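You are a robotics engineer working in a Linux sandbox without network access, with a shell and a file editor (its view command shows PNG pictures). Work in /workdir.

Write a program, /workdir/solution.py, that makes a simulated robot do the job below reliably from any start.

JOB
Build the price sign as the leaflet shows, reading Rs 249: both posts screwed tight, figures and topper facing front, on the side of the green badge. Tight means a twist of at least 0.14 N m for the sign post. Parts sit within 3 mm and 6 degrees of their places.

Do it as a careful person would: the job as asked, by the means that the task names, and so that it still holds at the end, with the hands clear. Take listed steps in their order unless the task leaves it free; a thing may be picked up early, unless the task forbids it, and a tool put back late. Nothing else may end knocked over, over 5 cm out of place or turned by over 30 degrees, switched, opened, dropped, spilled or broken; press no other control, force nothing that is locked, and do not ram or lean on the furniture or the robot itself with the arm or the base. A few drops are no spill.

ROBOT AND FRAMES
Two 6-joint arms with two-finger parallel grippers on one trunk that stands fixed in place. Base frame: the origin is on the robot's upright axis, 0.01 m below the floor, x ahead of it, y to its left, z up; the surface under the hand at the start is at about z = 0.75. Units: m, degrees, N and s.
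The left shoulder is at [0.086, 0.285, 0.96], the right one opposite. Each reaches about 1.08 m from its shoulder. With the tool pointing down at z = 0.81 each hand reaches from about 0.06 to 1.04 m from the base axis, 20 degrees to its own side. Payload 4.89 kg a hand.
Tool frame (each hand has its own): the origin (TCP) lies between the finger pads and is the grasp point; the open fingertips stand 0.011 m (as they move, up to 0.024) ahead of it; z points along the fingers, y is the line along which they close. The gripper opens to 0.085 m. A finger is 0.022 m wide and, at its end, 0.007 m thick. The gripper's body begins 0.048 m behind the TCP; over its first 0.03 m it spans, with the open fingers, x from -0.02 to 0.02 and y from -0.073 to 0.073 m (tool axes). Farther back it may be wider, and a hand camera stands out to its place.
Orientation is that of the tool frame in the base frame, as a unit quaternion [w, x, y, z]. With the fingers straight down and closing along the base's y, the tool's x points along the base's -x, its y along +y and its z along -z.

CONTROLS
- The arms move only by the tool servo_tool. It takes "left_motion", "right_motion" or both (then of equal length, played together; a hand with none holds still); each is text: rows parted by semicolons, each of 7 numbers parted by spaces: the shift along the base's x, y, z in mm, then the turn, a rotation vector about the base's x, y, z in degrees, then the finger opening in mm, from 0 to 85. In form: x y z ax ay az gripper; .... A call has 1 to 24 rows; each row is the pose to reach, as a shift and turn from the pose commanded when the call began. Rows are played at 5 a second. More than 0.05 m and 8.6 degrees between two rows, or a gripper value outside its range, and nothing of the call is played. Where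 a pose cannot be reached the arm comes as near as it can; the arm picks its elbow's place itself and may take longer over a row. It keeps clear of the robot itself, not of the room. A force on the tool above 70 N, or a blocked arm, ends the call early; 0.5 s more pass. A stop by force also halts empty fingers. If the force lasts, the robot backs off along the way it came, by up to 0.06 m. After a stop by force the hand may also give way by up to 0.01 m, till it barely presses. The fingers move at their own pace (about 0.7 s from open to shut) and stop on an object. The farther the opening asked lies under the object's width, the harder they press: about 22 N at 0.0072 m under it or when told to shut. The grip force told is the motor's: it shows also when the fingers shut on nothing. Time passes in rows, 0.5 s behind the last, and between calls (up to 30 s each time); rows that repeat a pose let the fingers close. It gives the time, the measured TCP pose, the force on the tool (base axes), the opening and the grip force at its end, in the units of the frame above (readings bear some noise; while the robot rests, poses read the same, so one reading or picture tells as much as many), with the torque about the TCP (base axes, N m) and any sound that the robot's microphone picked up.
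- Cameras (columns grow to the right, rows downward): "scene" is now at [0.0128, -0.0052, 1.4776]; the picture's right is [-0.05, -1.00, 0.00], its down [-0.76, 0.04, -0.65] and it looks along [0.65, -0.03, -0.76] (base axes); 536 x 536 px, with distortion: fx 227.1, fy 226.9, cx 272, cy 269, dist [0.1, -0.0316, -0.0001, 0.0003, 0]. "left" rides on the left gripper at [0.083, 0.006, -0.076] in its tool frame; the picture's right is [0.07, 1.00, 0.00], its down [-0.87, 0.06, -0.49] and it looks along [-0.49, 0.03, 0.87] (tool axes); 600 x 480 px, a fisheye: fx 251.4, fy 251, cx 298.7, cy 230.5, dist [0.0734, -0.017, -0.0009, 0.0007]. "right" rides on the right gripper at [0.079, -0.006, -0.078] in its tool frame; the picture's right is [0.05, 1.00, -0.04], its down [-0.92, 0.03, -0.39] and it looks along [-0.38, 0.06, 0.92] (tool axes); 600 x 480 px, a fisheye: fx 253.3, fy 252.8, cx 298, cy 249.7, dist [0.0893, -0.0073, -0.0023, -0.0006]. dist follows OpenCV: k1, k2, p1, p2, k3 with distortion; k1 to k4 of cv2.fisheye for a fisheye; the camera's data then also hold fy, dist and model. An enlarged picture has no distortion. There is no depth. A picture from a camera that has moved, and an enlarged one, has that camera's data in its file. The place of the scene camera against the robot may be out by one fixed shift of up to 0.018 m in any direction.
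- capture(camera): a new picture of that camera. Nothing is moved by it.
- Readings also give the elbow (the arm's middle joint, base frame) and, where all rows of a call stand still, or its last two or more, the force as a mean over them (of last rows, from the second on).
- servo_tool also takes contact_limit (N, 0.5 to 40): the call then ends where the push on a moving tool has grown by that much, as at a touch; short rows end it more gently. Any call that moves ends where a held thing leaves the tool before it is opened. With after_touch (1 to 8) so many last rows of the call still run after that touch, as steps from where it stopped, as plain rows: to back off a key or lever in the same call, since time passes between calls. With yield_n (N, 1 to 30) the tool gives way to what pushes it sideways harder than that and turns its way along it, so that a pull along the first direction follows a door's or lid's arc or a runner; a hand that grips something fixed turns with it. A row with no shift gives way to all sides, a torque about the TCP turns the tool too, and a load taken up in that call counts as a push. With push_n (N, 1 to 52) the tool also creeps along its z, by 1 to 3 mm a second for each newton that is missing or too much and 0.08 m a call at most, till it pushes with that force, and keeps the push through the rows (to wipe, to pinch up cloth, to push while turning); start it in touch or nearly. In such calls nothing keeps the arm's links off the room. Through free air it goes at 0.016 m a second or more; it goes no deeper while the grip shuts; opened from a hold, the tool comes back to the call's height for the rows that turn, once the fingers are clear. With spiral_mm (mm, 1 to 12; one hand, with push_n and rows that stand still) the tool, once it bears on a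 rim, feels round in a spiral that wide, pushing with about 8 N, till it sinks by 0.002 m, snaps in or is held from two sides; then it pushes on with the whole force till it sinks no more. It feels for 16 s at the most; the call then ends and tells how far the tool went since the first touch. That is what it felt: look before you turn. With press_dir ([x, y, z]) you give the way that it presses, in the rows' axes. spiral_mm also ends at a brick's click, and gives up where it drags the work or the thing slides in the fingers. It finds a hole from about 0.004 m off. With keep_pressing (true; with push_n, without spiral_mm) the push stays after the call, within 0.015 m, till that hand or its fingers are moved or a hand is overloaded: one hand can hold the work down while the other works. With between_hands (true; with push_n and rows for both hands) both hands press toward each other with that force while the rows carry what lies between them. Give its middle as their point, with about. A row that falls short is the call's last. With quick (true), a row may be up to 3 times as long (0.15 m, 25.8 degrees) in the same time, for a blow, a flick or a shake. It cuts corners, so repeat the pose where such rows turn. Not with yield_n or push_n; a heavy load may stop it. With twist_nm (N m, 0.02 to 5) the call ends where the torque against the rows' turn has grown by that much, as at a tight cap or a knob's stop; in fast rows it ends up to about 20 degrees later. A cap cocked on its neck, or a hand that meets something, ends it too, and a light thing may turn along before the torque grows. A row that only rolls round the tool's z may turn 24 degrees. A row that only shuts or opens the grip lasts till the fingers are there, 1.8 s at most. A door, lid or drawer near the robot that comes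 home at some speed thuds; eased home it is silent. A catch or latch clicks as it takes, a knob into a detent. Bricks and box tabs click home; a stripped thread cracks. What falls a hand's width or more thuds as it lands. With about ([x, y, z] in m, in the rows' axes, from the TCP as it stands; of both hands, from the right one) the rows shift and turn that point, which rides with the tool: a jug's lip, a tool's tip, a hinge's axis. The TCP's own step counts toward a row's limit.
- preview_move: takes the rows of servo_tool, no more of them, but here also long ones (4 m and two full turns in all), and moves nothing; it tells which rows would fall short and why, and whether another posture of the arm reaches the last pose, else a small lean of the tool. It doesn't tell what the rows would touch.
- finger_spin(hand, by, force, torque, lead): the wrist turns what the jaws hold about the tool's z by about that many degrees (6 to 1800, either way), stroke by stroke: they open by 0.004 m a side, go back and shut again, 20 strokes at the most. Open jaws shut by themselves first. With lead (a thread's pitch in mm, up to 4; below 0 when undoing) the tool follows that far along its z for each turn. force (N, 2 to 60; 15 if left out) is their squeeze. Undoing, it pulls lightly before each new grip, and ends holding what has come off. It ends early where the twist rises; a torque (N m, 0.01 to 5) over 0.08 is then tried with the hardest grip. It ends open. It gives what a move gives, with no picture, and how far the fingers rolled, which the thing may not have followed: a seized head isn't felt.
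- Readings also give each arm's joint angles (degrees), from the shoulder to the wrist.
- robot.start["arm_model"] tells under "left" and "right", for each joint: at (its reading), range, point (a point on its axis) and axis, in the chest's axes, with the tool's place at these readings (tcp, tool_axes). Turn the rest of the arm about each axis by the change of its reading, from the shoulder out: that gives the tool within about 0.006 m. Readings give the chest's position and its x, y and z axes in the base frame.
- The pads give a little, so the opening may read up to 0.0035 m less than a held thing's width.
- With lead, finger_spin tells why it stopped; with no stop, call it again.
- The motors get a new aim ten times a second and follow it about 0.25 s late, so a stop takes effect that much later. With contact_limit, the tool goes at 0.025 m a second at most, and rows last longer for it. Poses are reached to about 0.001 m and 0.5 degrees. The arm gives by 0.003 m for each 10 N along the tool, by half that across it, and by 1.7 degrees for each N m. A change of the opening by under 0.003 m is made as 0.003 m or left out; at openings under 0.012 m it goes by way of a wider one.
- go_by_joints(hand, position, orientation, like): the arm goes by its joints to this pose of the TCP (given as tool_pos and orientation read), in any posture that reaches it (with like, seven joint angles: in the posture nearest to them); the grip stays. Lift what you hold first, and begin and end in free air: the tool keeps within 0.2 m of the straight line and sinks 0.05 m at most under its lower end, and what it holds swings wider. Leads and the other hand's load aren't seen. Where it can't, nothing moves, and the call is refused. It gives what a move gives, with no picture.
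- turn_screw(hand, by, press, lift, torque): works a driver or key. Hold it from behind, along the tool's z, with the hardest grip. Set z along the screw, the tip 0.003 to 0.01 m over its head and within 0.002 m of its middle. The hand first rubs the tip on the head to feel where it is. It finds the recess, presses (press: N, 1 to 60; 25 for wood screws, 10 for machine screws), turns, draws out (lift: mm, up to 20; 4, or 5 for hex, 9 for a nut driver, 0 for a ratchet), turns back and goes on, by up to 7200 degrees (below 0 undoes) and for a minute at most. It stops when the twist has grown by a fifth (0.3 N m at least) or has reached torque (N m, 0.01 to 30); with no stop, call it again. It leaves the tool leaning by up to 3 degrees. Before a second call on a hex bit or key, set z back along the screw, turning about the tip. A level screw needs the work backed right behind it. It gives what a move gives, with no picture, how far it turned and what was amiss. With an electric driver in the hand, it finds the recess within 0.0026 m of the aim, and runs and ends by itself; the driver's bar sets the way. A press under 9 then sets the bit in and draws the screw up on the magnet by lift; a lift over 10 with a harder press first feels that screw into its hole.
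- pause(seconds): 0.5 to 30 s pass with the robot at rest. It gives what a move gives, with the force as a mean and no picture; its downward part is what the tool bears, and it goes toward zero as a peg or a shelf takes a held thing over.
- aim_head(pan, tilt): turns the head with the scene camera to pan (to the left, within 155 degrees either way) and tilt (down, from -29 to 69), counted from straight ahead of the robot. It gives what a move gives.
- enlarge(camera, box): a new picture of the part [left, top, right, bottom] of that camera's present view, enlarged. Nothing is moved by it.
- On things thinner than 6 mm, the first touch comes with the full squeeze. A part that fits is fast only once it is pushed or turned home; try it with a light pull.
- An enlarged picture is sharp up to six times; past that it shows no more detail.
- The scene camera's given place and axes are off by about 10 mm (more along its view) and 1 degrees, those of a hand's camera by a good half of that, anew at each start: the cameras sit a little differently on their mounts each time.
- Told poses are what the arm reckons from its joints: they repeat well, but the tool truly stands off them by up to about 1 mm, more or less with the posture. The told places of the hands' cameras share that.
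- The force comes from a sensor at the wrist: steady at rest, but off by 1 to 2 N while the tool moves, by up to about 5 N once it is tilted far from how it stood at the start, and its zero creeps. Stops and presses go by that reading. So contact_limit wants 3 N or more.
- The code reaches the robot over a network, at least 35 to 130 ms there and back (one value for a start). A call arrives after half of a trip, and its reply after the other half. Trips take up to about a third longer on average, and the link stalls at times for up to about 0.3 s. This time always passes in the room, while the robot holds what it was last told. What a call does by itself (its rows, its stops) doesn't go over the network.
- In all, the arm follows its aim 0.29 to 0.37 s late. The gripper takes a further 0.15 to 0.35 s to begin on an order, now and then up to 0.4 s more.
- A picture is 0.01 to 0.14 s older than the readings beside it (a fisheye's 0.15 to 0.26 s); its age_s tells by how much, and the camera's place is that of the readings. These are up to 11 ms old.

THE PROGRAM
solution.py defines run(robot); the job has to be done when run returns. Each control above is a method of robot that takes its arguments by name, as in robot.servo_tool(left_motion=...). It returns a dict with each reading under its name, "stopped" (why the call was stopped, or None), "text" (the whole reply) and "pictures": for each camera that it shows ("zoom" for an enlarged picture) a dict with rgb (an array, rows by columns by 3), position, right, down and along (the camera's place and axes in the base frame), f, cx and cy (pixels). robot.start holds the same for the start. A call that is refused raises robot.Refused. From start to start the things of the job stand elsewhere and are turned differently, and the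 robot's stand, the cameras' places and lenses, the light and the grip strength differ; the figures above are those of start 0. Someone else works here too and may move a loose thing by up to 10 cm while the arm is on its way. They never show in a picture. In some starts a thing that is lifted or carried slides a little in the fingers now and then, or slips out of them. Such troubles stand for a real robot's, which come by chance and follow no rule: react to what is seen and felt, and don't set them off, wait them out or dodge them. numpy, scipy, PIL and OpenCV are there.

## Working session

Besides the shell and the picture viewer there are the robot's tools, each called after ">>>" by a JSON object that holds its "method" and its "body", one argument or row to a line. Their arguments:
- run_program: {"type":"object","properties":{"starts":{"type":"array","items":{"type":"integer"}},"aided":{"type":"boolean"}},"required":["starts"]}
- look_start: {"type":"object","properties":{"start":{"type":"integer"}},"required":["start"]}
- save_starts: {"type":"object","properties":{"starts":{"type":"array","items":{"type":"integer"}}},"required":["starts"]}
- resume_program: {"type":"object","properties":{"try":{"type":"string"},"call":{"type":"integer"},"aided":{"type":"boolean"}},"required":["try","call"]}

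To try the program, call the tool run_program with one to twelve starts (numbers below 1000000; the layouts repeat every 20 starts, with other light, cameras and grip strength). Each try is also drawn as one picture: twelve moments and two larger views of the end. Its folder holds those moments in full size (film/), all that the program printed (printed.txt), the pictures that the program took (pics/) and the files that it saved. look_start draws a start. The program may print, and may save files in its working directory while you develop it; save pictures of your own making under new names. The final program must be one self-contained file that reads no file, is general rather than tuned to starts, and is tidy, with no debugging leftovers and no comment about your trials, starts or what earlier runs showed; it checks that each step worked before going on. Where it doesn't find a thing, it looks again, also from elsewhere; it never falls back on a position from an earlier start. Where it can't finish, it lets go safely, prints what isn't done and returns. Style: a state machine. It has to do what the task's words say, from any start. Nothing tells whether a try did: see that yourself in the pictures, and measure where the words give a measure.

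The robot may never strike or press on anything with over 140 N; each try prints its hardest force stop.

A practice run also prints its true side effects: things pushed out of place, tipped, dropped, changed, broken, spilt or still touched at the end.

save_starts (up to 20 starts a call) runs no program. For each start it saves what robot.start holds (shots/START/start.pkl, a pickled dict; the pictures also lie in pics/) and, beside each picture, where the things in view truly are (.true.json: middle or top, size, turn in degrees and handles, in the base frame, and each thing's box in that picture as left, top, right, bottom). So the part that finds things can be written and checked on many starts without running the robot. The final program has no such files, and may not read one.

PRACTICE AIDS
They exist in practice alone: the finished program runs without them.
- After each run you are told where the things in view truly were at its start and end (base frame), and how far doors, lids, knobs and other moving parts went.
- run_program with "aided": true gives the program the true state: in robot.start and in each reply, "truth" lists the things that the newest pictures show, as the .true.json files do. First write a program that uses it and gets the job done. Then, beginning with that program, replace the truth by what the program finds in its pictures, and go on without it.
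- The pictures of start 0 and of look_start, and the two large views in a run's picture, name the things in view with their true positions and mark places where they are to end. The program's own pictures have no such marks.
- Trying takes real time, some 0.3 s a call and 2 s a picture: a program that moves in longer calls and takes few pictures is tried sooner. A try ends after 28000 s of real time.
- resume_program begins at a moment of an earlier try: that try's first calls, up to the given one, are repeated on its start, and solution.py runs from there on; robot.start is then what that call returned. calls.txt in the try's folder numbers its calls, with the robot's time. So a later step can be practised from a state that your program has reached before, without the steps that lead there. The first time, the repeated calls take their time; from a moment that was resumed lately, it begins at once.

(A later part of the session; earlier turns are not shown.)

```bash
cd /workdir; cat src/40_arm.py src/45_plan.py src/47_hands.py
```

```text
# ----------------------------------------------------------------------------
# The arms. Poses are given in the job frame: its origin lies under the foot's
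# middle, x runs along the price, y away from the badge and z up.
# ----------------------------------------------------------------------------

class Setback(Exception):
    """A step did not work out."""


def from_above(at, side, tilt=0.0):
    """The tool pointing down with its camera at the bearing side; tilt leans it over to that side."""
    return shift(at) @ turn(side * Z) @ turn(tilt * Y) @ pose_from(0 * Z, -Z, X)


class Arm:
    ROW_MM, ROW_DEGREES, ROLL_DEGREES, MOST_ROWS = 45.0, 8.3, 23.0, 24
    TOUCH_N, PRESS_N, PULL_N = 4.5, 9.0, 18.0

    def __init__(self, robot, name, readings):
        self.robot, self.name, self.readings = robot, name, readings
        self.side = -1 if name == "left" else 1
        self.outward = 90 - 90 * self.side
        self.load, self.in_hand = None, np.eye(4)
        self.job = np.eye(4)
        self.mount_error = np.eye(4)
        self.commanded = self.told
        self.opening = 85.0
        self.lens = robot.capture(camera=name)["pictures"][name]
        self.told_mount = inverse(self.told) @ camera_pose(self.lens)
        model = robot.start["arm_model"][name]
        points, axes = 1000 * np.array(model["point"]), np.array(model["axis"])
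        self.shoulder = points[0] + 1000 * np.array(robot.start["chest position"])
        self.sideways = (points[5] - points[0]) @ axes[1]
        links = [np.linalg.norm(np.cross(points[b] - points[a], axes[1])) for a, b in ((1, 3), (3, 4))]
        self.most_stretch = sum(links) - 8
        self.wrist_link = abs((points[6] - points[5]) @ axes[5])
        self.hand_length = abs((1000 * np.array(model["tcp"]) - points[5]) @ axes[6])
        self.roll_limit = model["range"][6][1] - 5

    # Readings.

    def follow_load(self):
        """Moves the held thing along with the hand, as long as it is between the fingers."""
        if self.load:
            self.load.pose = self.pose @ self.in_hand
            if self.width < 1.5:
                kind, self.load = self.load.kind, None
                raise Setback(f"the {kind} slipped out of the fingers")

    def hold(self, thing):
        """Notes that the thing, as it is now, rides with the hand."""
        self.load, self.in_hand = thing, inverse(self.pose) @ thing.pose

    @property
    def told(self):
        w, *xyz = self.readings[self.name + "_orientation"]
        pose = shift(1000 * np.array(self.readings[self.name + "_tool_pos"]))
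        pose[:3, :3] = Rotation.from_quat([*xyz, w]).as_matrix()
        return pose

    @property
    def pose(self):
        return inverse(self.job) @ self.told

    @property
    def aim(self):
        return inverse(self.job) @ self.commanded

    @property
    def mount(self):
        return self.told_mount @ self.mount_error

    @property
    def width(self):
        return 1000 * self.readings[self.name + "_width"]

    @property
    def twist(self):
        return self.readings[self.name + "_ft_torque"][2]

    @property
    def gripper(self):
        return self.gripper_at(self.pose, self.width)

    def gripper_at(self, pose, opening):
        return Thing("gripper", gripper_shape(round(opening), tuple(place(self.mount))), pose)

    # Kinematics.

    def wrist(self, pose):
        """The arm's stretch, the wrist's sideways bend, and the tool's pose with the last joint at zero."""
        told = self.job @ pose
        pointing = told[:3, 2]
        span = place(told) - self.hand_length * pointing - self.shoulder
        plane = np.arctan2(span[1], span[0]) - np.arcsin(np.clip(self.sideways / np.hypot(*span[:2]), -1, 1))
        normal = np.array([-np.sin(plane), np.cos(plane), 0])
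        outward = unit(np.cross(pointing, normal))
        stretch = np.linalg.norm(span - self.wrist_link * outward - self.sideways * normal)
        bend = np.degrees(np.arcsin(abs(pointing @ normal)))
        return stretch, bend, inverse(self.job) @ pose_from(place(told), pointing, -outward)

    def roll_of(self, pose):
        return heading(inverse(self.wrist(pose)[2]) @ pose)

    def rolled(self, pose, roll):
        return self.wrist(pose)[2] @ turn(roll * Z)

    def overreach(self, pose):
        """By how much the pose is too far for the arm; infinite if its joints forbid the pose."""
        stretch, bend, _ = self.wrist(pose)
        allowed = stretch > 170 and bend < 65 and abs(self.roll_of(pose)) < self.roll_limit
        return max(0.0, stretch - self.most_stretch) if allowed else np.inf

    def reaches(self, *poses):
        return not any(self.overreach(pose) for pose in poses)

    def within_reach(self, pose):
        """The pose, leant back towards the shoulder by as little as brings it into reach."""
        axis = unit(np.cross(pose[:3, 2], place(pose) - apply(inverse(self.job), self.shoulder)))
        for _ in range(60):
            if self.wrist(pose)[0] <= self.most_stretch:
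                break
            pose = nudged(pose, np.r_[0 * Z, 0.5 * axis])
        return pose

    def line(self, start, goal, step):
        """Rows along a straight line, turning the way that the last joint allows."""
        rolls = self.roll_of(start), self.roll_of(goal)
        needed = max(distance(place(start), place(goal)) / step, angle_between(start, goal) / self.ROW_DEGREES)
        while needed < 200:
            rows, count = [], int(needed + 0.999)
            for share in np.linspace(0, 1, count + 1)[1:]:
                between = (1 - share) * start + share * goal
                between[:3, 2] = unit(between[:3, 2])
                rows.append(self.within_reach(self.rolled(between, np.interp(share, (0, 1), rolls))))
            widest = max(map(angle_between, [start] + rows, rows), default=0.0)
            if widest <= self.ROW_DEGREES:
                return rows
            needed = max(count + 1, count * widest / self.ROW_DEGREES)
        raise Setback(f"the {self.name} arm has no smooth way to its goal")

    def path(self, goals, step):
        stops = [self.aim, *map(self.within_reach, goals)]
        return [row for start, goal in zip(stops, stops[1:]) for row in self.line(start, goal, step)]

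    # Moves.

    def play(self, rows, **options):
        """Plays poses as rows. Returns why the robot stopped early, or None."""
        for first in range(0, len(rows), self.MOST_ROWS):
            poses = [self.job @ row for row in rows[first:first + self.MOST_ROWS]]
            numbers = [(*(place(pose) - place(self.commanded)), *rotation_between(self.commanded, pose),
                        self.opening) for pose in poses]
            text = "; ".join(" ".join(f"{value:.3f}" for value in row) for row in numbers)
            self.readings.update(self.robot.servo_tool(**{self.name + "_motion": text}, **options))
            self.commanded, stopped = poses[-1], self.readings["stopped"]
            if stopped or "push_n" in options or not self.is_at(self.aim, 2.5, 1.5):
                self.commanded = self.told
            self.follow_load()
            if stopped:
                return stopped
        return None

    def is_at(self, goal, mm, degrees):
        return distance(place(self.pose), place(goal)) < mm and angle_between(self.pose, goal) < degrees

    def move(self, *goals, step=ROW_MM, roughly=False):
        """Moves through free air from pose to pose."""
        stopped = self.play(self.path(goals, step))
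        if stopped or not (roughly or self.is_at(self.within_reach(goals[-1]), 5, 3)):
            raise Setback(f"the {self.name} hand did not get there ({stopped or 'out of reach'})")

    def feel(self, *goals, step=5.0, force=TOUCH_N):
        """Moves gently from pose to pose; True if it was stopped by a touch before the end."""
        touched = self.play(self.path(goals, step), contact_limit=force)
        return bool(touched) and not self.is_at(self.within_reach(goals[-1]), 2.5, 3)

    def press(self, direction, **options):
        """Pushes firmly for three seconds, and follows as far as the push takes the tool."""
        self.play([self.aim] * 15, push_n=self.PRESS_N, press_dir=(self.job[:3, :3] @ direction).tolist(), **options)

    def roll(self, degrees, step=ROLL_DEGREES, lead=0.0, **options):
        """Turns clockwise about the tool's axis, advancing by lead a turn. Returns why it stopped, or None."""
        calls = int(np.ceil(abs(degrees) / 165))
        for _ in range(calls):
            count = int(np.ceil(abs(degrees) / calls / step))
            angles = degrees / calls * np.arange(1, count + 1) / count
            stopped = self.play([self.aim @ turn(angle * Z) @ shift(lead * angle / 360 * Z) for angle in angles],
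                                **options)
            if stopped:
                return stopped
        return None

    def grip(self, opening):
        self.opening = float(np.clip(opening, 0, 85))
        self.play([self.aim])

    def let_go(self, back):
        """Opens just enough, draws back along the fingers, and then opens wide."""
        self.load = None
        self.grip(self.opening or self.width + 12)
        self.move(self.aim @ shift(-back * Z), step=15, roughly=True)
        self.grip(85)

    def rest(self):
        self.readings.update(self.robot.pause(seconds=0.5))
        self.follow_load()

    def look(self, points, blockers=()):
        """An enlarged picture of the points; the arm has to be at rest."""
        box = zoom_box(self.lens, self.pose @ self.mount, points)
        picture = self.robot.enlarge(camera=self.name, box=box)["pictures"]["zoom"]
        pose = inverse(self.job) @ camera_pose(picture) @ self.mount_error
        return View(picture, pose, [self.gripper, *blockers])

    def viewpoint(self, eye, side, tilt=0.0):
        """A tool pose in reach that brings the camera to the eye, or as near as may be."""
        pose = from_above(eye, side, tilt) @ shift(-place(self.mount))
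        homeward = unit((apply(inverse(self.job), self.shoulder) - eye) * (1, 1, 0))
        for _ in range(30):
            pose = self.rolled(pose, np.clip(self.roll_of(pose), 2 - self.roll_limit, self.roll_limit - 2))
            if self.reaches(pose):
                break
            pose = shift((10 if self.wrist(pose)[0] > self.most_stretch / 2 else -10) * homeward) @ pose
        return pose


# ----------------------------------------------------------------------------
# The leaflet's steps, and the ways to take hold of the parts.
# ----------------------------------------------------------------------------

# A part's place over the foot's middle, the kinds that carry it, and how far it goes in.
Step = namedtuple("Step", "name kind label x z carriers depth")
FRAME_SEAT = FOOT_TOP + POST_SHOULDER
STEPS = [
    *(Step(f"{side} post", "post", None, x, FOOT_TOP, ("foot",), STUD_TOP - FOOT_TOP)
      for side, x in (("right", STUD_X), ("left", -STUD_X))),
    Step("frame", "frame", None, 0, FRAME_SEAT, ("foot", "post"), POST_TOP - POST_SHOULDER),
    *(Step(f"tile {label}", "tile", label, (slot - 1.5) * SLOT_PITCH, FRAME_SEAT + SLOT_FLOOR, ("frame",),
           FRAME_TOP - SLOT_FLOOR) for slot, label in enumerate(("Rs", "2", "4", "9"))),
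    Step("topper", "topper", "offer", 0, FRAME_SEAT + FRAME_TOP - HOLE_DEPTH, ("frame",), HOLE_DEPTH),
]

# The tool's pose in the part's frame, the width held, the opening before, how much worse than the best
# the hold is, whether it is square and roomy enough for taking over, and whether the part can be put in with it.
Grasp = namedtuple("Grasp", "pose width opening cost plain final")
PITCHES = (0, -20, 20, -40, 40)


def top_grasps(kind, shape, scale):
    """Holds from the part's top, as it is put in."""
    width, middle, depths, offsets, tilts = {
        "post": (16, 0, (41, 30, 22), (0,), (0,)),
        "frame": (12.2, 0.3, (32, 22, 13), (0, -SLOT_PITCH, SLOT_PITCH), (0, -15, 15)),
        "tile": (5, 0, (20,), (0, -7, 7), (0,)),
        "topper": (8, 0, (32, 20), (0, -25, 25), (0, -15, 15)),
    }[kind]
    sides = range(0, 360, 15 if kind == "post" else 180)
    for depth, offset, tilt, side, play in itertools.product(depths, offsets, tilts, sides, (16, 9)):
        tips = (scale * offset, middle, shape.high[2] - scale * depth)
        cost = (depths[0] - depth) / 10 + abs(offset) / 15 + abs(tilt) / 8 + (16 - play) / 5
        pose = from_above(tips, side, tilt) @ shift(-fingertip(width) * Z)
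        yield Grasp(pose, scale * width, width + play, cost, (tilt, play) == (0, 16), True)


def post_grasps(scale):
    """Holds on a post from its side, by its base or its shaft."""
    spots = ((10, 25.8, 0), (16, 25.8, 1.5), (3, 25.8, 2), (37, 16, 2), (60, 16, 3))
    for (z, width, cost), sink, spin, camera_side, pitch, play in itertools.product(
            spots, (7, 3.5), range(0, 360, 15), (-1, 1), PITCHES, (14, 8)):
        pose = turn(spin * Z) @ pose_from(scale * z * Z, Y, camera_side * Z) @ turn(pitch * Y)
        yield Grasp(pose @ shift((sink - fingertip(width)) * Z), scale * width, scale * width + play,
                    cost + (7 - sink) * 0.8 + (1 + camera_side) / 2 + abs(pitch) / 20 + (14 - play) / 5,
                    (sink, spin % 90, pitch, play) == (7, 0, 0, 14), False)


def plate_grasps(shape):
    """Holds on a plate, or on one of its legs, by two opposite sides and coming in over a third."""
    axes = np.eye(3)
    for body, (closing, entering, along) in itertools.product([shape.plate, *shape.hulls[len(shape.boxes):]],
                                                              itertools.permutations(range(3))):
        width, deep, long = np.ptp(body, axis=1)[[closing, entering, along]]
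        if width > 70:
            continue
        depths = {min(20, deep + 5), min(16, deep - 1.2), min(11, deep - 1.2)}
        offsets = 0.205 * long * np.arange(-2, 3) if long > 25 else (0,)
        for way, camera_side, offset, depth, pitch, play in itertools.product(
                (-1, 1), (-1, 1), offsets, depths, PITCHES, (14, 8)):
            inward, corner = way * axes[entering], FINGER_WIDTH / 2 * abs(np.sin(np.radians(pitch)))
            tips = body.mean(1) + offset * axes[along] + (depth - corner - deep / 2) * inward
            pose = pose_from(tips, inward, camera_side * axes[along]) @ turn(pitch * Y) @ shift(-fingertip(width) * Z)
            cost = distance(tips, shape.plate.mean(1)) / 30 + 1 - depth / max(depths) + abs(pitch) / 15
            yield Grasp(pose, width, width + play, cost + (14 - play) / 5,
                        (depth, pitch, play) == (max(depths), 0, 14), False)


@functools.lru_cache
def all_grasps(kind, scene):
    others = post_grasps(scene.scale) if kind == "post" else plate_grasps(scene.shapes[kind])
    return [*top_grasps(kind, scene.shapes[kind], scene.scale), *others]


def standoff(part, pose, height=46.0):
    """The tool's pose drawn back along the fingers, till it is well above the loose parts."""
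    return pose @ shift((max(part.top, TOPPER_TOP) + height - pose[2, 3]) / pose[2, 2] * Z)


def room_to_take(arm, scene, part, grasp):
    """How far the hand stays from other things on its way to the hold; nothing if it meets the part."""
    pose = part.pose @ grasp.pose
    if arm.gripper_at(pose, grasp.opening).least_clearance(part.skin) < -2:
        return 0.0
    room, start = np.inf, standoff(part, pose)
    for share, opening in ((0, grasp.opening), (1, 85), *((share, grasp.opening) for share in (0.2, 0.45, 0.7))):
        if room > 0.5:
            gripper = arm.gripper_at(arm.within_reach(pose + share * (start - pose)), opening)
            room = min(room, scene.room_for(gripper, part))
    return room


def fit_together(giver, given, taker, taken):
    """Whether both hands have room on a part at once, at an angle at which they can meet."""
    if not -0.4 < given.pose[:3, 2] @ taken.pose[:3, 2] < 0.7:
        return False
    openings = ((given.width, taken.opening + 6), (given.width, taken.width), (given.width + 12, taken.width))
    return all(taker.gripper_at(taken.pose, coming).least_clearance(giver.gripper_at(given.pose, going).skin, 4.0) > 3
               for going, coming in openings)


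def way_out(arm, scene):
    """Poses that lift the held part: straight up, or out from under what hangs over it."""
    def tightness(way):
        rows = arm.path([*way, shift(140 * Z) @ way[-1]], 20)
        bodies = [body for row in rows for body in (arm.load.twin_at(row @ arm.in_hand), arm.gripper_at(row, arm.width))]
        return sum(max(0.0, 4 - scene.room_for(body)) for body in bodies) + len(rows) / 2

    straight = [shift(19 * Z) @ arm.aim]
    if tightness(straight) < 8:
        return straight
    return min([straight] + [[shift(rise * Z) @ arm.aim, shift(apply(turn(side * Z), (reach, 0, rise))) @ arm.aim]
                             for rise, reach, side in itertools.product((19, 3), (25, 55, 95), range(0, 360, 45))],
               key=tightness)


class Hands:
    """Both arms over the scene: how they get about, and how they look at it."""

    TABLE_Z = 750.0
    LOOSE_TOP = FOOT_TOP + TOPPER_TOP
    LEAFLET_Y = 190.0
    MOST_SLIDE = 25.0

    def __init__(self, robot):
        readings = dict(robot.start)
        self.robot = robot
        self.arms = [Arm(robot, name, readings) for name in ("left", "right")]
        self.scene = Scene(1.0, np.eye(4))

    def other(self, arm):
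        return self.arms[arm is self.arms[0]]

    def nearest_first(self, point):
        return sorted(self.arms, key=lambda arm: -arm.side * point[0])

    # Getting about.

    def travel(self, arm, goal, roughly=False):
        """Up, across above everything on the way, and down to the goal."""
        if arm.is_at(goal, 3, 2):
            return
        ends = (arm.aim, goal)
        way = [arm.aim, *arm.path([goal], 20)]
        top, hang = self.LOOSE_TOP, 35.0
        if self.scene.foot.clearance([place(pose) * (1, 1, 0) for pose in way]).min() < (200 if arm.load else 135):
            top, hang = max(top, *(thing.top for thing in self.scene.sign)), 75.0
        if arm.load:
            hang = self.MOST_SLIDE + max(pose[2, 3] - arm.load.twin_at(pose @ arm.in_hand).bottom for pose in way)
        arm.move(*(shift(max(0.0, top + hang + 22 - end[2, 3]) * Z) @ end for end in ends), goal, roughly=roughly)

    def go_to_view(self, arm, eye, side, tilt=0.0):
        pose = arm.viewpoint(np.minimum(eye, (np.inf, self.LEAFLET_Y, np.inf)), side, tilt)
        while self.scene.room_for(arm.gripper_at(pose, 85)) < 15:
            pose = shift(10 * Z) @ pose
        self.travel(arm, pose, roughly=True)

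    def park(self, arm):
        self.go_to_view(arm, np.array([330.0 * arm.side, -260, 330]), -90)

    def watch(self, arm, point, attempt=0):
        """Puts the arm's camera before the point, on the robot's side; somewhere else for each attempt."""
        swing, height = ((22, 135), (50, 135), (35, 190))[attempt % 3]
        side = -90 + swing * arm.side
        self.go_to_view(arm, point + apply(turn(side * Z), (265, 0, height)), side, 50)

    # Looking.

    def view_from(self, arm, eye, side, tilt, points):
        self.go_to_view(arm, np.array(eye, float), side, tilt)
        arm.rest()
        return arm.look(points, [self.other(arm).gripper])

    def views_of(self, arm, points):
        """The points as this hand and as the other hand see them."""
        arm.rest()
        return [one.look(block_round(points, 20), [self.other(one).gripper]) for one in (arm, self.other(arm))]

    def head_view(self, x, y):
        lens = self.robot.capture(camera="scene")["pictures"]["scene"]
        box = zoom_box(lens, camera_pose(lens), block((x, y, self.TABLE_Z), (220, 250, 0)))
        picture = self.robot.enlarge(camera="scene", box=box)["pictures"]["zoom"]
        return View(picture, camera_pose(picture))

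    def overviews(self):
        """Views of the table in the base frame: from the head, again with the hands aside, then from each hand."""
        yield self.head_view(700, 0)
        for arm in self.arms:
            arm.job = np.eye(4)
            arm.move(shift(max(0.0, self.TABLE_Z + 300 - arm.aim[2, 3]) * Z) @ arm.aim,
                     from_above((450, -400 * arm.side, self.TABLE_Z + 300), 180), roughly=True)
        for spot in ((700, 0), (450, 0), (650, 300), (650, -300)):
            yield self.head_view(*spot)
        for arm in self.arms:
            aside, spot = arm.aim, np.array([680, -100 * arm.side, self.TABLE_Z])
            arm.move(from_above(spot + 300 * Z, 180), roughly=True)
            arm.rest()
            view = arm.look(block(spot, (220, 220, 0)))
            arm.move(aside, roughly=True)
            yield view

    def calibrate(self, arm):
        """Ties the arm and its camera to the foot. Returns the kit's scale."""
        s, facing, views, corners = arm.side, self.scene.foot.pose, [], []
        self.park(self.other(arm))
        for *eye, side, tilt in ((150 * s, -30, 210, arm.outward, 25), (50 * s, -10, 210, arm.outward, 0),
                                 (100 * s, -50, 220, -90, 0), (0, -170, 170, -90, 35), (0, -60, 330, -90, 0),
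                                 (0, 30, 220, -90, 0), (-100 * s, -50, 220, -90, 0),
                                 (-50 * s, -10, 210, 180 - arm.outward, 0)):
            view = self.view_from(arm, eye, side, tilt, block(FOOT_TOP * Z, (112, 55, 0)))
            for foot, pixels in find_badge(view, FOOT_TOP):
                if angle_between(foot, facing) < 60:
                    views.append(view)
                    corners.append(pixels)
        if len(views) < 5:
            raise Setback(f"the {arm.name} camera does not see the badge")
        foot, mount_error, scale, support = calibrate(views, corners, arm.job @ facing)
        if support < 0.8:
            raise Setback(f"the {arm.name} camera's views of the foot do not agree")
        arm.job, arm.mount_error = foot @ inverse(facing), mount_error
        return scale

    def follow_sign(self, arm):
        """Looks at the badge from where the arm is. If the sign has moved, notes where to, and returns True."""
        foot, scale = self.scene.foot, self.scene.scale
        arm.rest()
        view = arm.look(block_round(foot.corners, 70), [self.other(arm).gripper])
        for pose, _ in find_badge(view, scale * BADGE_TOP):
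            seen = foot.twin_at(pose @ shift((1 - scale) * BADGE.mean(0)))
            if (angle_between(seen.pose, foot.pose) < 90
                    and settle(seen, [view], (2.5, 2.5, 0, 0, 0, 3), self.scene.but(foot), restarts=6).support > 0.55
                    and np.abs(seen.corners - foot.corners).max() > 4):
                self.scene.move_sign(seen.pose)
                return True
        return False

    def find_leaflet(self):
        arm = self.arms[-1]
        self.park(self.other(arm))
        behind = block((0, BOARD_BACK + 80, 0), (400, 90, 0))
        self.scene.bystanders = find_leaflet(self.view_from(arm, (0, 20, 380), -90, 0, behind))

    def survey(self, spot, fallen=False, closely=False):
        """Looks down at the work surface round the spot from three sides; closely, also aslant from four."""
        centre = np.array([*spot[:2], 30.0])
        arm, patch = self.nearest_first(centre)[0], block(centre, (145, 145, 0))
        over_the_sign = self.scene.foot.clearance([centre])[0] < 100
        height = max(255, over_the_sign * (150 + max(thing.top for thing in self.scene.sign)))
        stands = [(90 - 75 * arm.side, 90, height, 0), (-90, 90, height, 0), (90 + 75 * arm.side, 90, height, 0)]
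        stands += [(90 + swing * arm.side, 190, height - 50, 20) for swing in (45, 140, 220, 315) if closely]
        self.park(self.other(arm))
        views = [self.view_from(arm, centre + apply(turn(side * Z), (away, 0, up)), side, tilt, patch)
                 for side, away, up, tilt in stands]
        self.scene.update(views, centre, fallen)

    def confirms(self, arm, thing):
        """Looks at the thing from where the arm is, and notes its exact place. False if it is not there."""
        arm.rest()
        views, others = [arm.look(block_round(thing.corners, 15))], self.scene.but(thing)
        if settle(thing, views, (1.5, 1.5, 0.3, 0.2, 0.2, 2), others, restarts=3).support < 0.6:
            settle(thing, views, (1.5, 1.5, 0.3, 3, 3, 3), others, restarts=8)
        return thing.support > 0.5

    def read(self, thing):
        """Looks at the printed side of a tile or topper that stands on an edge, until it can be read."""
        arm = self.nearest_first(thing.middle)[0]
        for swing in (0, 30, -30, 180, 0):
            if thing.label or abs(thing.pose[2, 1]) > 0.4:
                return
            self.park(self.other(arm))
            side = bearing(-thing.pose[:3, 1]) + swing
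            unread = [other for other in self.scene.unread() if distance(other.middle, thing.middle) < 130]
            eye = thing.middle + apply(turn(side * Z), (105, 0, 167))
            view = self.view_from(arm, eye, side, 0, np.vstack([other.corners for other in unread]))
            for other in unread:
                self.scene.read(other, [view])

    def show_load(self, arm):
        """Turns the held part's front, unless it faces the palm, towards the other hand's camera."""
        spot = place(self.scene.foot.pose) + (0, -170, 220)
        front = -arm.in_hand[:3, 1]
        outward = inverse(pose_from(0 * Z, front if front[2] > -0.3 else -front, X + Y + Z))
        poses = [(pose_from(spot, apply(turn(side * Z) @ turn(dip * Y), X), Z) @ turn(spin * Z) @ outward, side)
                 for side in (90 + 70 * arm.side, 90 + 100 * arm.side)
                 for dip, spin in itertools.product((0, 20, 40), range(0, 360, 30))]
        poses = [(pose, side) for pose, side in poses if arm.reaches(pose)]
        if not poses:
            raise Setback(f"the {arm.name} hand cannot show what it holds")
        pose, side = min(poses, key=lambda shown: slant(shown[0]) + angle_between(arm.aim, shown[0]) / 50)
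        self.travel(arm, pose)
        self.go_to_view(self.other(arm), spot + apply(turn(side * Z), (270, 0, 0)), side, 50)
```

```bash
cd /workdir; cat src/50_job.py
```

```text
# ----------------------------------------------------------------------------
# The job, as a state machine. Each state's method returns the next state.
# ----------------------------------------------------------------------------

class State(enum.Enum):
    FIND_FOOT = "find_foot"
    CALIBRATE = "calibrate"
    FIND_PART = "find_part"
    PICK = "pick"
    READ = "read"
    HAND_OVER = "hand_over"
    ALIGN = "align"
    INSERT = "insert"
    CHECK = "check"
    SCREW = "screw"
    RECOVER = "recover"
    TRACK_PART = "track_part"
    PUT_BACK = "put_back"
    FINISH = "finish"
    END = "end"


class Job:
    """Goes through the leaflet's steps, each from FIND_PART to CHECK. A setback leads to RECOVER."""

    HOLDERS = [(225, 10), (-225, 10)]
    STATIONS = list(itertools.product((-450, -225, 0, 225, 450), (140, 10, -170, -340)))
    MOST_SETBACKS = 8
    ROUND_THE_POST = 36.0
    TIGHT_NM, TWIST_NOISE_NM = 0.14, 0.025

    def __init__(self, robot):
        self.robot = robot
        self.hands = Hands(robot)
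        self.calibrated = False
        self.steps = list(STEPS)
        self.setbacks = 0
        self.arm = self.hands.arms[0]
        self.part = self.grasp = self.taken_from = None
        self.lost_at = {}
        self.missed_grips = []
        self.tight = self.carried = False

    def run(self):
        state = State.FIND_FOOT
        while state is not State.END:
            try:
                state = getattr(self, state.value)()
            except (Setback, self.robot.Refused, ValueError) as setback:
                print(f"Setback in {state.value}: {setback}")
                self.setbacks += 1
                state = State.RECOVER if self.setbacks < self.MOST_SETBACKS + 4 else State.END
        print("Not done: " + ", ".join(step.name for step in self.steps) if self.steps else "The sign is built.")

    # The present step.

    @property
    def scene(self):
        return self.hands.scene

    @property
    def helper(self):
        return self.hands.other(self.arm)

    @property
    def step(self):
        return self.steps[0]

    @property
    def depth(self):
        return self.scene.scale * self.step.depth

    @property
    def carriers(self):
        return [thing for thing in self.scene.sign if thing.kind in self.step.carriers]

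    @property
    def gives_up(self):
        return self.setbacks > self.MOST_SETBACKS

    def seat(self, height=0.0):
        """The present part's place, or a pose so much above it."""
        carrier = self.carriers[0]
        base = FRAME_SEAT if carrier.kind == "frame" else 0.0
        return carrier.pose @ shift(self.scene.scale * np.array([self.step.x, 0, self.step.z - base]) + height * Z)

    def height_over_seat(self):
        return (inverse(self.seat()) @ self.part.pose)[2, 3]

    def tool_over_seat(self, height, arm=None, grasp=None):
        """The tool's pose with the part so high above its place. A post may be turned at will."""
        arm = arm or self.arm
        hold = grasp.pose if grasp else inverse(arm.in_hand)
        spin = arm.outward - heading(self.seat() @ hold) if self.step.kind == "post" else 0.0
        return self.seat(height) @ turn(spin * Z) @ hold

    def can_insert(self, arm, grasp):
        return grasp.final and arm.reaches(*(self.tool_over_seat(height, arm, grasp) for height in (0, self.depth + 6)))

    def is_over_seat(self):
        *sideways, height = place(inverse(self.seat()) @ self.part.pose)
        return self.grasp.final and np.hypot(*sideways) < 15 and height > -5

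    def is_in_seat(self):
        return self.is_over_seat() and self.height_over_seat() < self.depth - 4

    # The states.

    def find_foot(self):
        """Finds the badge and lays the job frame under the foot; after a setback, the other way round."""
        for view in self.hands.overviews():
            ways = [foot for foot, _ in find_badge(view, self.hands.TABLE_Z + 20)]
            if ways:
                foot = ways[self.setbacks % 2]
                self.scene.foot.pose = turn(180 * (foot[0, 1] < 0) * Z)
                for arm in self.hands.arms:
                    arm.job = foot @ self.scene.foot.pose
                return State.CALIBRATE
        raise Setback("the badge is not in sight")

    def calibrate(self):
        """Ties both hand cameras to the foot, and takes stock on either side of it."""
        scale = np.mean([self.hands.calibrate(arm) for arm in self.hands.arms])
        left, right = self.hands.arms
        if distance(place(left.job), place(right.job)) > 5:
            raise Setback("the arms do not agree on where the foot is")
        self.hands.scene = Scene(scale, self.scene.foot.pose)
        self.calibrated, self.setbacks = True, 0
        self.hands.find_leaflet()
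        for station in self.HOLDERS:
            self.hands.survey(station)
        return State.FIND_PART

    def find_part(self):
        """Chooses the step's part, looking further and further round if need be."""
        likely = self.lost_at.get(self.step.kind, self.HOLDERS[self.step.kind != "tile"])
        stations = sorted(self.STATIONS, key=lambda station: distance(station, likely))
        while not self.candidates():
            if not stations:
                self.setbacks += 3
                raise Setback(f"the {self.step.name} is nowhere to be seen")
            self.hands.survey(stations.pop(0), fallen=True, closely=self.setbacks > 3)
        parts = self.candidates()
        if not self.choose_among(parts):
            self.hands.survey(parts[0].middle, fallen=True, closely=True)
            if not self.choose_among(self.candidates()):
                return self.put_off_step()
        if not self.scene.knows_round(self.part.middle):
            self.hands.survey(self.part.middle, fallen=True)
            return State.FIND_PART
        return State.PICK

    def pick(self):
        """Makes sure from close by that the part is still there, grips it and lifts it."""
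        arm, part, grasp = self.arm, self.part, self.grasp
        self.hands.park(self.helper)
        self.hands.travel(arm, standoff(part, part.pose @ grasp.pose))
        if not self.hands.confirms(arm, part):
            self.scene.loose.remove(part)
            raise Setback(f"the {self.step.name} is no longer where it was")
        goal = part.pose @ grasp.pose
        self.missed_grips.append(goal)
        arm.grip(grasp.opening)
        if arm.feel(standoff(part, goal, 38), goal):
            raise Setback(f"the hand met something on its way to the {self.step.name}")
        self.taken_from = part.pose
        self.close_on(arm, grasp)
        self.scene.loose.remove(part)
        if arm.feel(*way_out(arm, self.scene), force=arm.TOUCH_N if self.scene.is_on_foot(part) else arm.PULL_N):
            arm.let_go(70)
            raise Setback(f"the {self.step.name} is stuck")
        self.missed_grips = []
        return self.carry_on()

    def read(self):
        """Looks at the print of a part that lay on its face."""
        self.hands.show_load(self.arm)
        self.read_part(self.measure_load())
        if not self.part.label:
            raise Setback(f"the {self.part.kind} in the hand cannot be read")
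        self.hands.park(self.helper)
        return self.carry_on()

    def hand_over(self):
        """Passes the part to the other hand, on its way to a hold by its top."""
        giver, taker, part = self.arm, self.helper, self.part
        pose, grasp = self.plan_hand_over()
        self.hands.travel(giver, pose)
        self.hands.travel(taker, part.pose @ grasp.pose @ shift(-75 * Z))
        view = self.measure_load()[1]
        goal = shift(place(taker.pose @ taker.mount) - view.eye) @ part.pose @ grasp.pose
        if not taker.is_at(goal @ shift(-75 * Z), 15, 8):
            raise Setback(f"the {self.step.name} has slid in the fingers")
        taker.grip(grasp.opening + 6)
        if taker.feel(goal @ shift(-60 * Z), goal):
            raise Setback("the hands met something as they closed in")
        self.close_on(taker, grasp)
        self.taken_from = shift(part.twin_at(self.taken_from).middle * (1, 1, 0))
        giver.let_go(70)
        self.hands.park(giver)
        return self.carry_on()

    def align(self):
        """Brings the part just over its place, by what both hands see.

        There the topper hides the frame, which is therefore measured while the topper is still to one side.
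        """
        arm, near, hides_place = self.arm, self.depth + 6, self.part.kind == "topper"
        if not self.is_over_seat():
            self.hands.travel(arm, shift(-30 * hides_place * Y) @ self.tool_over_seat(self.depth + 45), roughly=True)
        self.watch_seat()
        self.read_part(self.measure_load(self.carriers))
        if self.carry_on() is not State.ALIGN:
            raise Setback(f"the {self.part.kind} in the hand is not as it seemed")
        for _ in range(4):
            if self.is_in_seat() or arm.is_at(self.tool_over_seat(near), 3, 2):
                return State.INSERT
            height = self.height_over_seat()
            arm.feel(shift(max(0.0, near - height) * Z) @ arm.aim,
                     self.tool_over_seat(max(height, near + 3)), self.tool_over_seat(near))
            self.measure_load(() if hides_place else self.carriers)
        raise Setback(f"the {self.step.name} does not line up with its place")

    def insert(self):
        """Lowers the part and presses it home; if it catches on the rim, feels round for the way in."""
        arm, down = self.arm, -self.seat()[:3, 2]
        home = THREAD_LENGTH if self.part.kind == "post" else 0.0
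        entry = min(self.depth + 2, self.height_over_seat())
        against_sag = shift((place(arm.aim @ arm.in_hand) - place(self.part.pose)) * (0.6, 0.6, 0))
        arm.feel(*(against_sag @ self.tool_over_seat(height) for height in (entry, home - 2.5)), step=2)
        if self.height_over_seat() > home + 1.5:
            arm.press(down)
        if self.height_over_seat() > home + 1.5:
            self.measure_load(self.carriers)
        if home + 1.5 < self.height_over_seat() < self.depth + 2.5:
            arm.press(down, spiral_mm=2)
        if not self.is_in_seat():
            raise Setback(f"the {self.step.name} did not go in")
        self.scene.sign.append(self.part)
        arm.let_go(45)
        return State.CHECK

    def check(self):
        """Looks whether the part sits in its place, from two sides if need be. If it does not, it is taken anew."""
        self.carried = False
        self.hands.travel(self.arm, self.tool_over_seat(45, grasp=self.grasp), roughly=True)
        if not any(self.sits_in_place(attempt) for attempt in range(2)):
            if not self.tight:
                self.scene.take_off_sign(self.part)
            raise Setback(f"the {self.step.name} does not sit in its place")
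        if self.part.kind == "post" and not self.tight:
            return State.SCREW
        self.steps.pop(0)
        self.part, self.tight, self.setbacks = None, False, 0
        return State.FIND_PART if self.steps else State.FINISH

    def screw(self):
        """Runs the post down its thread by the shaft, then tightens it by its wider base."""
        arm, height = self.arm, np.clip(self.height_over_seat(), 0, THREAD_LENGTH)
        for _ in range(7):
            self.take_post(height + 41 * self.scene.scale, -160)
            stopped = arm.roll(320, lead=THREAD_PITCH, twist_nm=0.1)
            height = max(0.0, height - THREAD_PITCH * (arm.roll_of(arm.pose) + 160) / 360)
            arm.grip(self.ROUND_THE_POST)
            if stopped and self.tighten(height):
                self.tight = True
                arm.let_go(75)
                return State.CHECK
        raise Setback(f"the {self.step.name} does not get tight")

    def recover(self):
        """Frees the hands, and works out from where the step goes on."""
        if not self.calibrated:
            return State.END if self.gives_up else State.FIND_FOOT
        for arm in (self.helper, self.arm):
            arm.rest()
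            if not arm.load and arm.opening < 85:
                arm.let_go(70)
        if self.arm.load:
            self.hands.park(self.helper)
            return State.PUT_BACK if self.gives_up else self.carry_on()
        if self.gives_up or not self.steps:
            return State.FINISH
        if self.part in self.scene.sign:
            return State.CHECK
        return State.TRACK_PART if self.part else State.FIND_PART

    def track_part(self):
        """Looks closely where the part was last known to be. One that fell over its place may have gone home."""
        part = self.part
        if self.carried and self.is_over_seat():
            self.scene.sign.append(part)
            return State.CHECK
        self.part, self.tight, self.carried = None, False, False
        self.lost_at[part.kind] = part.middle[:2]
        self.hands.park(self.arm)
        self.hands.watch(self.helper, place(self.seat()))
        self.hands.follow_sign(self.helper)
        self.hands.survey(part.middle, fallen=True, closely=True)
        return State.FIND_PART

    def put_back(self):
        """Sets the part down where it came from: it is the wrong one, or the job cannot go on."""
        arm, goal = self.arm, self.taken_from @ inverse(self.arm.in_hand)
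        self.hands.park(self.helper)
        self.hands.travel(arm, shift(50 * Z) @ goal, roughly=True)
        arm.feel(shift(-15 * Z) @ goal, step=3)
        self.scene.loose.append(self.part)
        self.part, self.carried, self.setbacks = None, False, self.setbacks + 1
        arm.let_go(70)
        return State.FINISH if self.gives_up else State.FIND_PART

    def finish(self):
        """Takes both hands clear."""
        for arm in (self.helper, self.arm):
            self.hands.park(arm)
        return State.END

    # Choosing and taking.

    def candidates(self):
        """The loose parts that are the step's part, or else may be."""
        parts = [thing for thing in self.scene.loose if thing.kind == self.step.kind]
        for part in parts:
            if not any(other.label == self.step.label for other in parts):
                self.hands.read(part)
        return [part for part in parts if part.label == self.step.label] or [part for part in parts if not part.label]

    def choose_among(self, parts):
        """Picks out the part, the arm and the hold that keep best clear of other things. False if there is none."""
        best = -np.inf
        for cost, part, arm, grasp in sorted(self.options(parts), key=lambda option: option[0]):
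            if 7 - cost <= best:
                break
            room = room_to_take(arm, self.scene, part, grasp)
            merit = min(room, 5) + min(room, 20) / 10 - cost
            if room > 0.5 and merit > best:
                passes = self.hand_overs_needed(part, arm, grasp)
                if merit - 3 * max(0, passes - 1) > best:
                    best, self.arm, self.part, self.grasp = merit - 3 * max(0, passes - 1), arm, part, grasp
        return best > -np.inf

    def options(self, parts):
        """The holds from above that are in reach, each with its cost, its part and its arm."""
        for part in parts:
            beside_the_foot = not self.scene.is_on_foot(part)
            for grasp in all_grasps(part.kind, self.scene):
                pose = part.pose @ grasp.pose
                missed = sum(distance(place(pose), place(other)) < 15 and abs(pose[:3, 1] @ other[:3, 1]) > 0.9
                             for other in self.missed_grips)
                cost = grasp.cost + slant(pose) / 15 + 8 * (not grasp.final) + 10 * beside_the_foot + 3 * missed
                for further, arm in enumerate(self.hands.nearest_first(part.middle)):
                    if slant(pose) < 56 and arm.overreach(pose) < 18 and grasp.final == self.can_insert(arm, grasp):
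                        camera_inward = grasp.final and grasp.pose[0, 0] * arm.side < 0
                        yield cost + 3 * further + 0.5 * camera_inward + arm.overreach(pose) / 4, part, arm, grasp

    def hand_overs_needed(self, part, arm, grasp):
        """How often the part has to change hands before it can be put in; infinite if twice is not enough."""
        if self.can_insert(arm, grasp):
            return 0
        return next((1 if taken.final else 2 for taken in self.next_grasps(part, arm, grasp)), np.inf)

    def next_grasps(self, part, giver, given, directly=False):
        """The holds with which the other hand can take the part over: to put it in, or else to hand it back."""
        taker = self.hands.other(giver)
        grasps = sorted((grasp for grasp in all_grasps(part.kind, self.scene) if grasp.plain),
                        key=lambda grasp: grasp.cost + abs(grasp.pose[:3, 1] @ given.pose[:3, 1]))
        for taken in grasps:
            if self.can_insert(taker, taken) and fit_together(giver, given, taker, taken):
                yield taken
        for taken in () if directly else grasps:
            if (not taken.final and fit_together(giver, given, taker, taken)
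                    and any(self.next_grasps(part, taker, taken, directly=True))):
                yield taken

    def plan_hand_over(self):
        """A pose in which the hand offers the part to the other hand, both leaning alike, and that hand's hold."""
        giver, taker, part = self.arm, self.helper, self.part
        given = self.grasp._replace(pose=inverse(giver.in_hand))
        for grasp in self.next_grasps(part, giver, given):
            coming = (giver.in_hand @ grasp.pose)[:3, 2]
            offer = pose_from(0 * Z, -Z, -giver.side * X) @ inverse(pose_from(0 * Z, Z + coming, Z - coming))
            for height, ahead, swing in itertools.product((140, 200, 260), (170, 230, 110), (0, -20, 20, -40, 40)):
                pose = shift(place(self.scene.foot.pose) + (0, -ahead, height)) @ turn(swing * Z) @ offer
                offered = part.twin_at(pose @ giver.in_hand)
                hold = offered.pose @ grasp.pose
                bodies = (offered, giver.gripper_at(pose, 85), taker.gripper_at(hold, 85))
                if (giver.reaches(pose) and taker.reaches(hold, hold @ shift(-75 * Z))
                        and min(map(self.scene.room_for, bodies)) > 25):
                    return pose, grasp
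        raise Setback("the hands cannot meet")

    def put_off_step(self):
        """The tiles may go in in any order, so one that is hemmed in waits till the others are out of its way."""
        step, self.part = self.steps.pop(0), None
        self.steps.insert(sum(step.kind == other.kind == "tile" for other in self.steps), step)
        raise Setback(f"there is no room to grip the {step.name}")

    def close_on(self, arm, grasp):
        arm.grip(0)
        if not 0.55 * grasp.width < arm.width < grasp.width + 2:
            raise Setback(f"the fingers did not close on the {self.step.name}")
        self.arm, self.grasp, self.carried = arm, grasp, True
        self.part.pose = arm.pose @ inverse(grasp.pose)
        arm.hold(self.part)

    def carry_on(self):
        """The state that is due for the part in the hand."""
        if self.part.label != self.step.label:
            return State.PUT_BACK if self.part.label else State.READ
        return State.ALIGN if self.can_insert(self.arm, self.grasp) else State.HAND_OVER

    # Measuring.

    def watch_seat(self, attempt=0):
        self.hands.watch(self.helper, place(self.seat(self.depth)), self.setbacks + attempt)
        if self.hands.follow_sign(self.helper):
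            self.hands.park(self.helper)
            raise Setback("the sign has been moved")

    def measure_load(self, carriers=()):
        """Measures how the part sits in the fingers, and where its carriers are. Returns the views."""
        arm, part = self.arm, self.part
        beyond = self.seat() if carriers else shift(self.hands.MOST_SLIDE * arm.pose[:3, 2]) @ part.pose
        views = self.hands.views_of(arm, np.vstack([part.corners, part.twin_at(beyond).corners]))
        part.pose, pads = arm.pose @ inverse(self.grasp.pose), arm.pose @ shift(12 * Z)
        settle_slid(part, views, pads, self.scene.but(part))
        support = settle_together(part, pads, (1.5, 0.7, 1.5, 0.4, 2.0, 0.5), carriers, views,
                                  self.scene.but(part, *carriers))
        if part.support < 0.5:
            raise Setback(f"the {self.step.name} cannot be made out in the fingers")
        arm.hold(part)
        if support < 0.35:
            raise Setback(f"the place for the {self.step.name} cannot be made out")
        return views

    def sits_in_place(self, attempt):
        """Measures the part that has been let go against its carriers."""
        part = self.part
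        self.watch_seat(attempt)
        part.pose, axes = self.seat(), self.seat(part.shape.middle[2])
        views = self.hands.views_of(self.arm, np.vstack([part.corners, part.corners + self.depth * Z]))
        settle_slid(part, views, axes, self.scene.but(part))
        settle_together(part, axes, (1, 1, 3, 1, 2, 1), self.carriers, views, self.scene.but(part, *self.carriers))
        *sideways, proud = apply(inverse(self.seat(part.shape.middle[2])), part.middle)
        if part.kind == "post" and not self.tight:
            proud -= THREAD_LENGTH
        return part.support > 0.45 and np.hypot(*sideways) < 3.5 and proud < 2.2 and lean(part.pose) < 3.5

    def read_part(self, views):
        """Reads the held tile or topper, which may turn out to be the other way round, or another step's."""
        if self.step.label:
            before = self.part.pose
            self.scene.read(self.part, views)
            flip = inverse(before) @ self.part.pose
            self.grasp = self.grasp._replace(pose=inverse(flip) @ self.grasp.pose,
                                             final=self.grasp.final and flip[2, 2] > 0)
            self.taken_from = self.taken_from @ flip
            self.arm.hold(self.part)
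            self.steps.sort(key=lambda step: step.label != self.part.label)

    # Screwing.

    def take_post(self, tips_height, roll):
        """Grips the post on its stud, with the last joint at roll. Returns the twist read before the grip."""
        arm = self.arm
        arm.opening = self.ROUND_THE_POST
        arm.roll(roll - arm.roll_of(arm.aim))
        arm.feel(arm.rolled(self.seat(tips_height + fingertip(20)) @ from_above(0 * Z, 0), roll))
        free = arm.twist
        arm.grip(0)
        if arm.width < 10:
            raise Setback(f"the {self.step.name} is not on its stud")
        return free

    def tighten(self, height):
        """Turns on by small steps. True once the post has borne more than the twist that counts as tight."""
        arm, twists = self.arm, []
        free = self.take_post(height + self.scene.scale * POST_TOP - 71, -40)
        while len(twists) < 20 and sum(twist > self.TIGHT_NM + 2 * self.TWIST_NOISE_NM for twist in twists) < 2:
            arm.roll(4, step=2)
            twists.append(arm.twist - free)
        arm.grip(self.ROUND_THE_POST)
        return max(twists) > self.TIGHT_NM + self.TWIST_NOISE_NM


def run(robot):
    Job(robot).run()
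```

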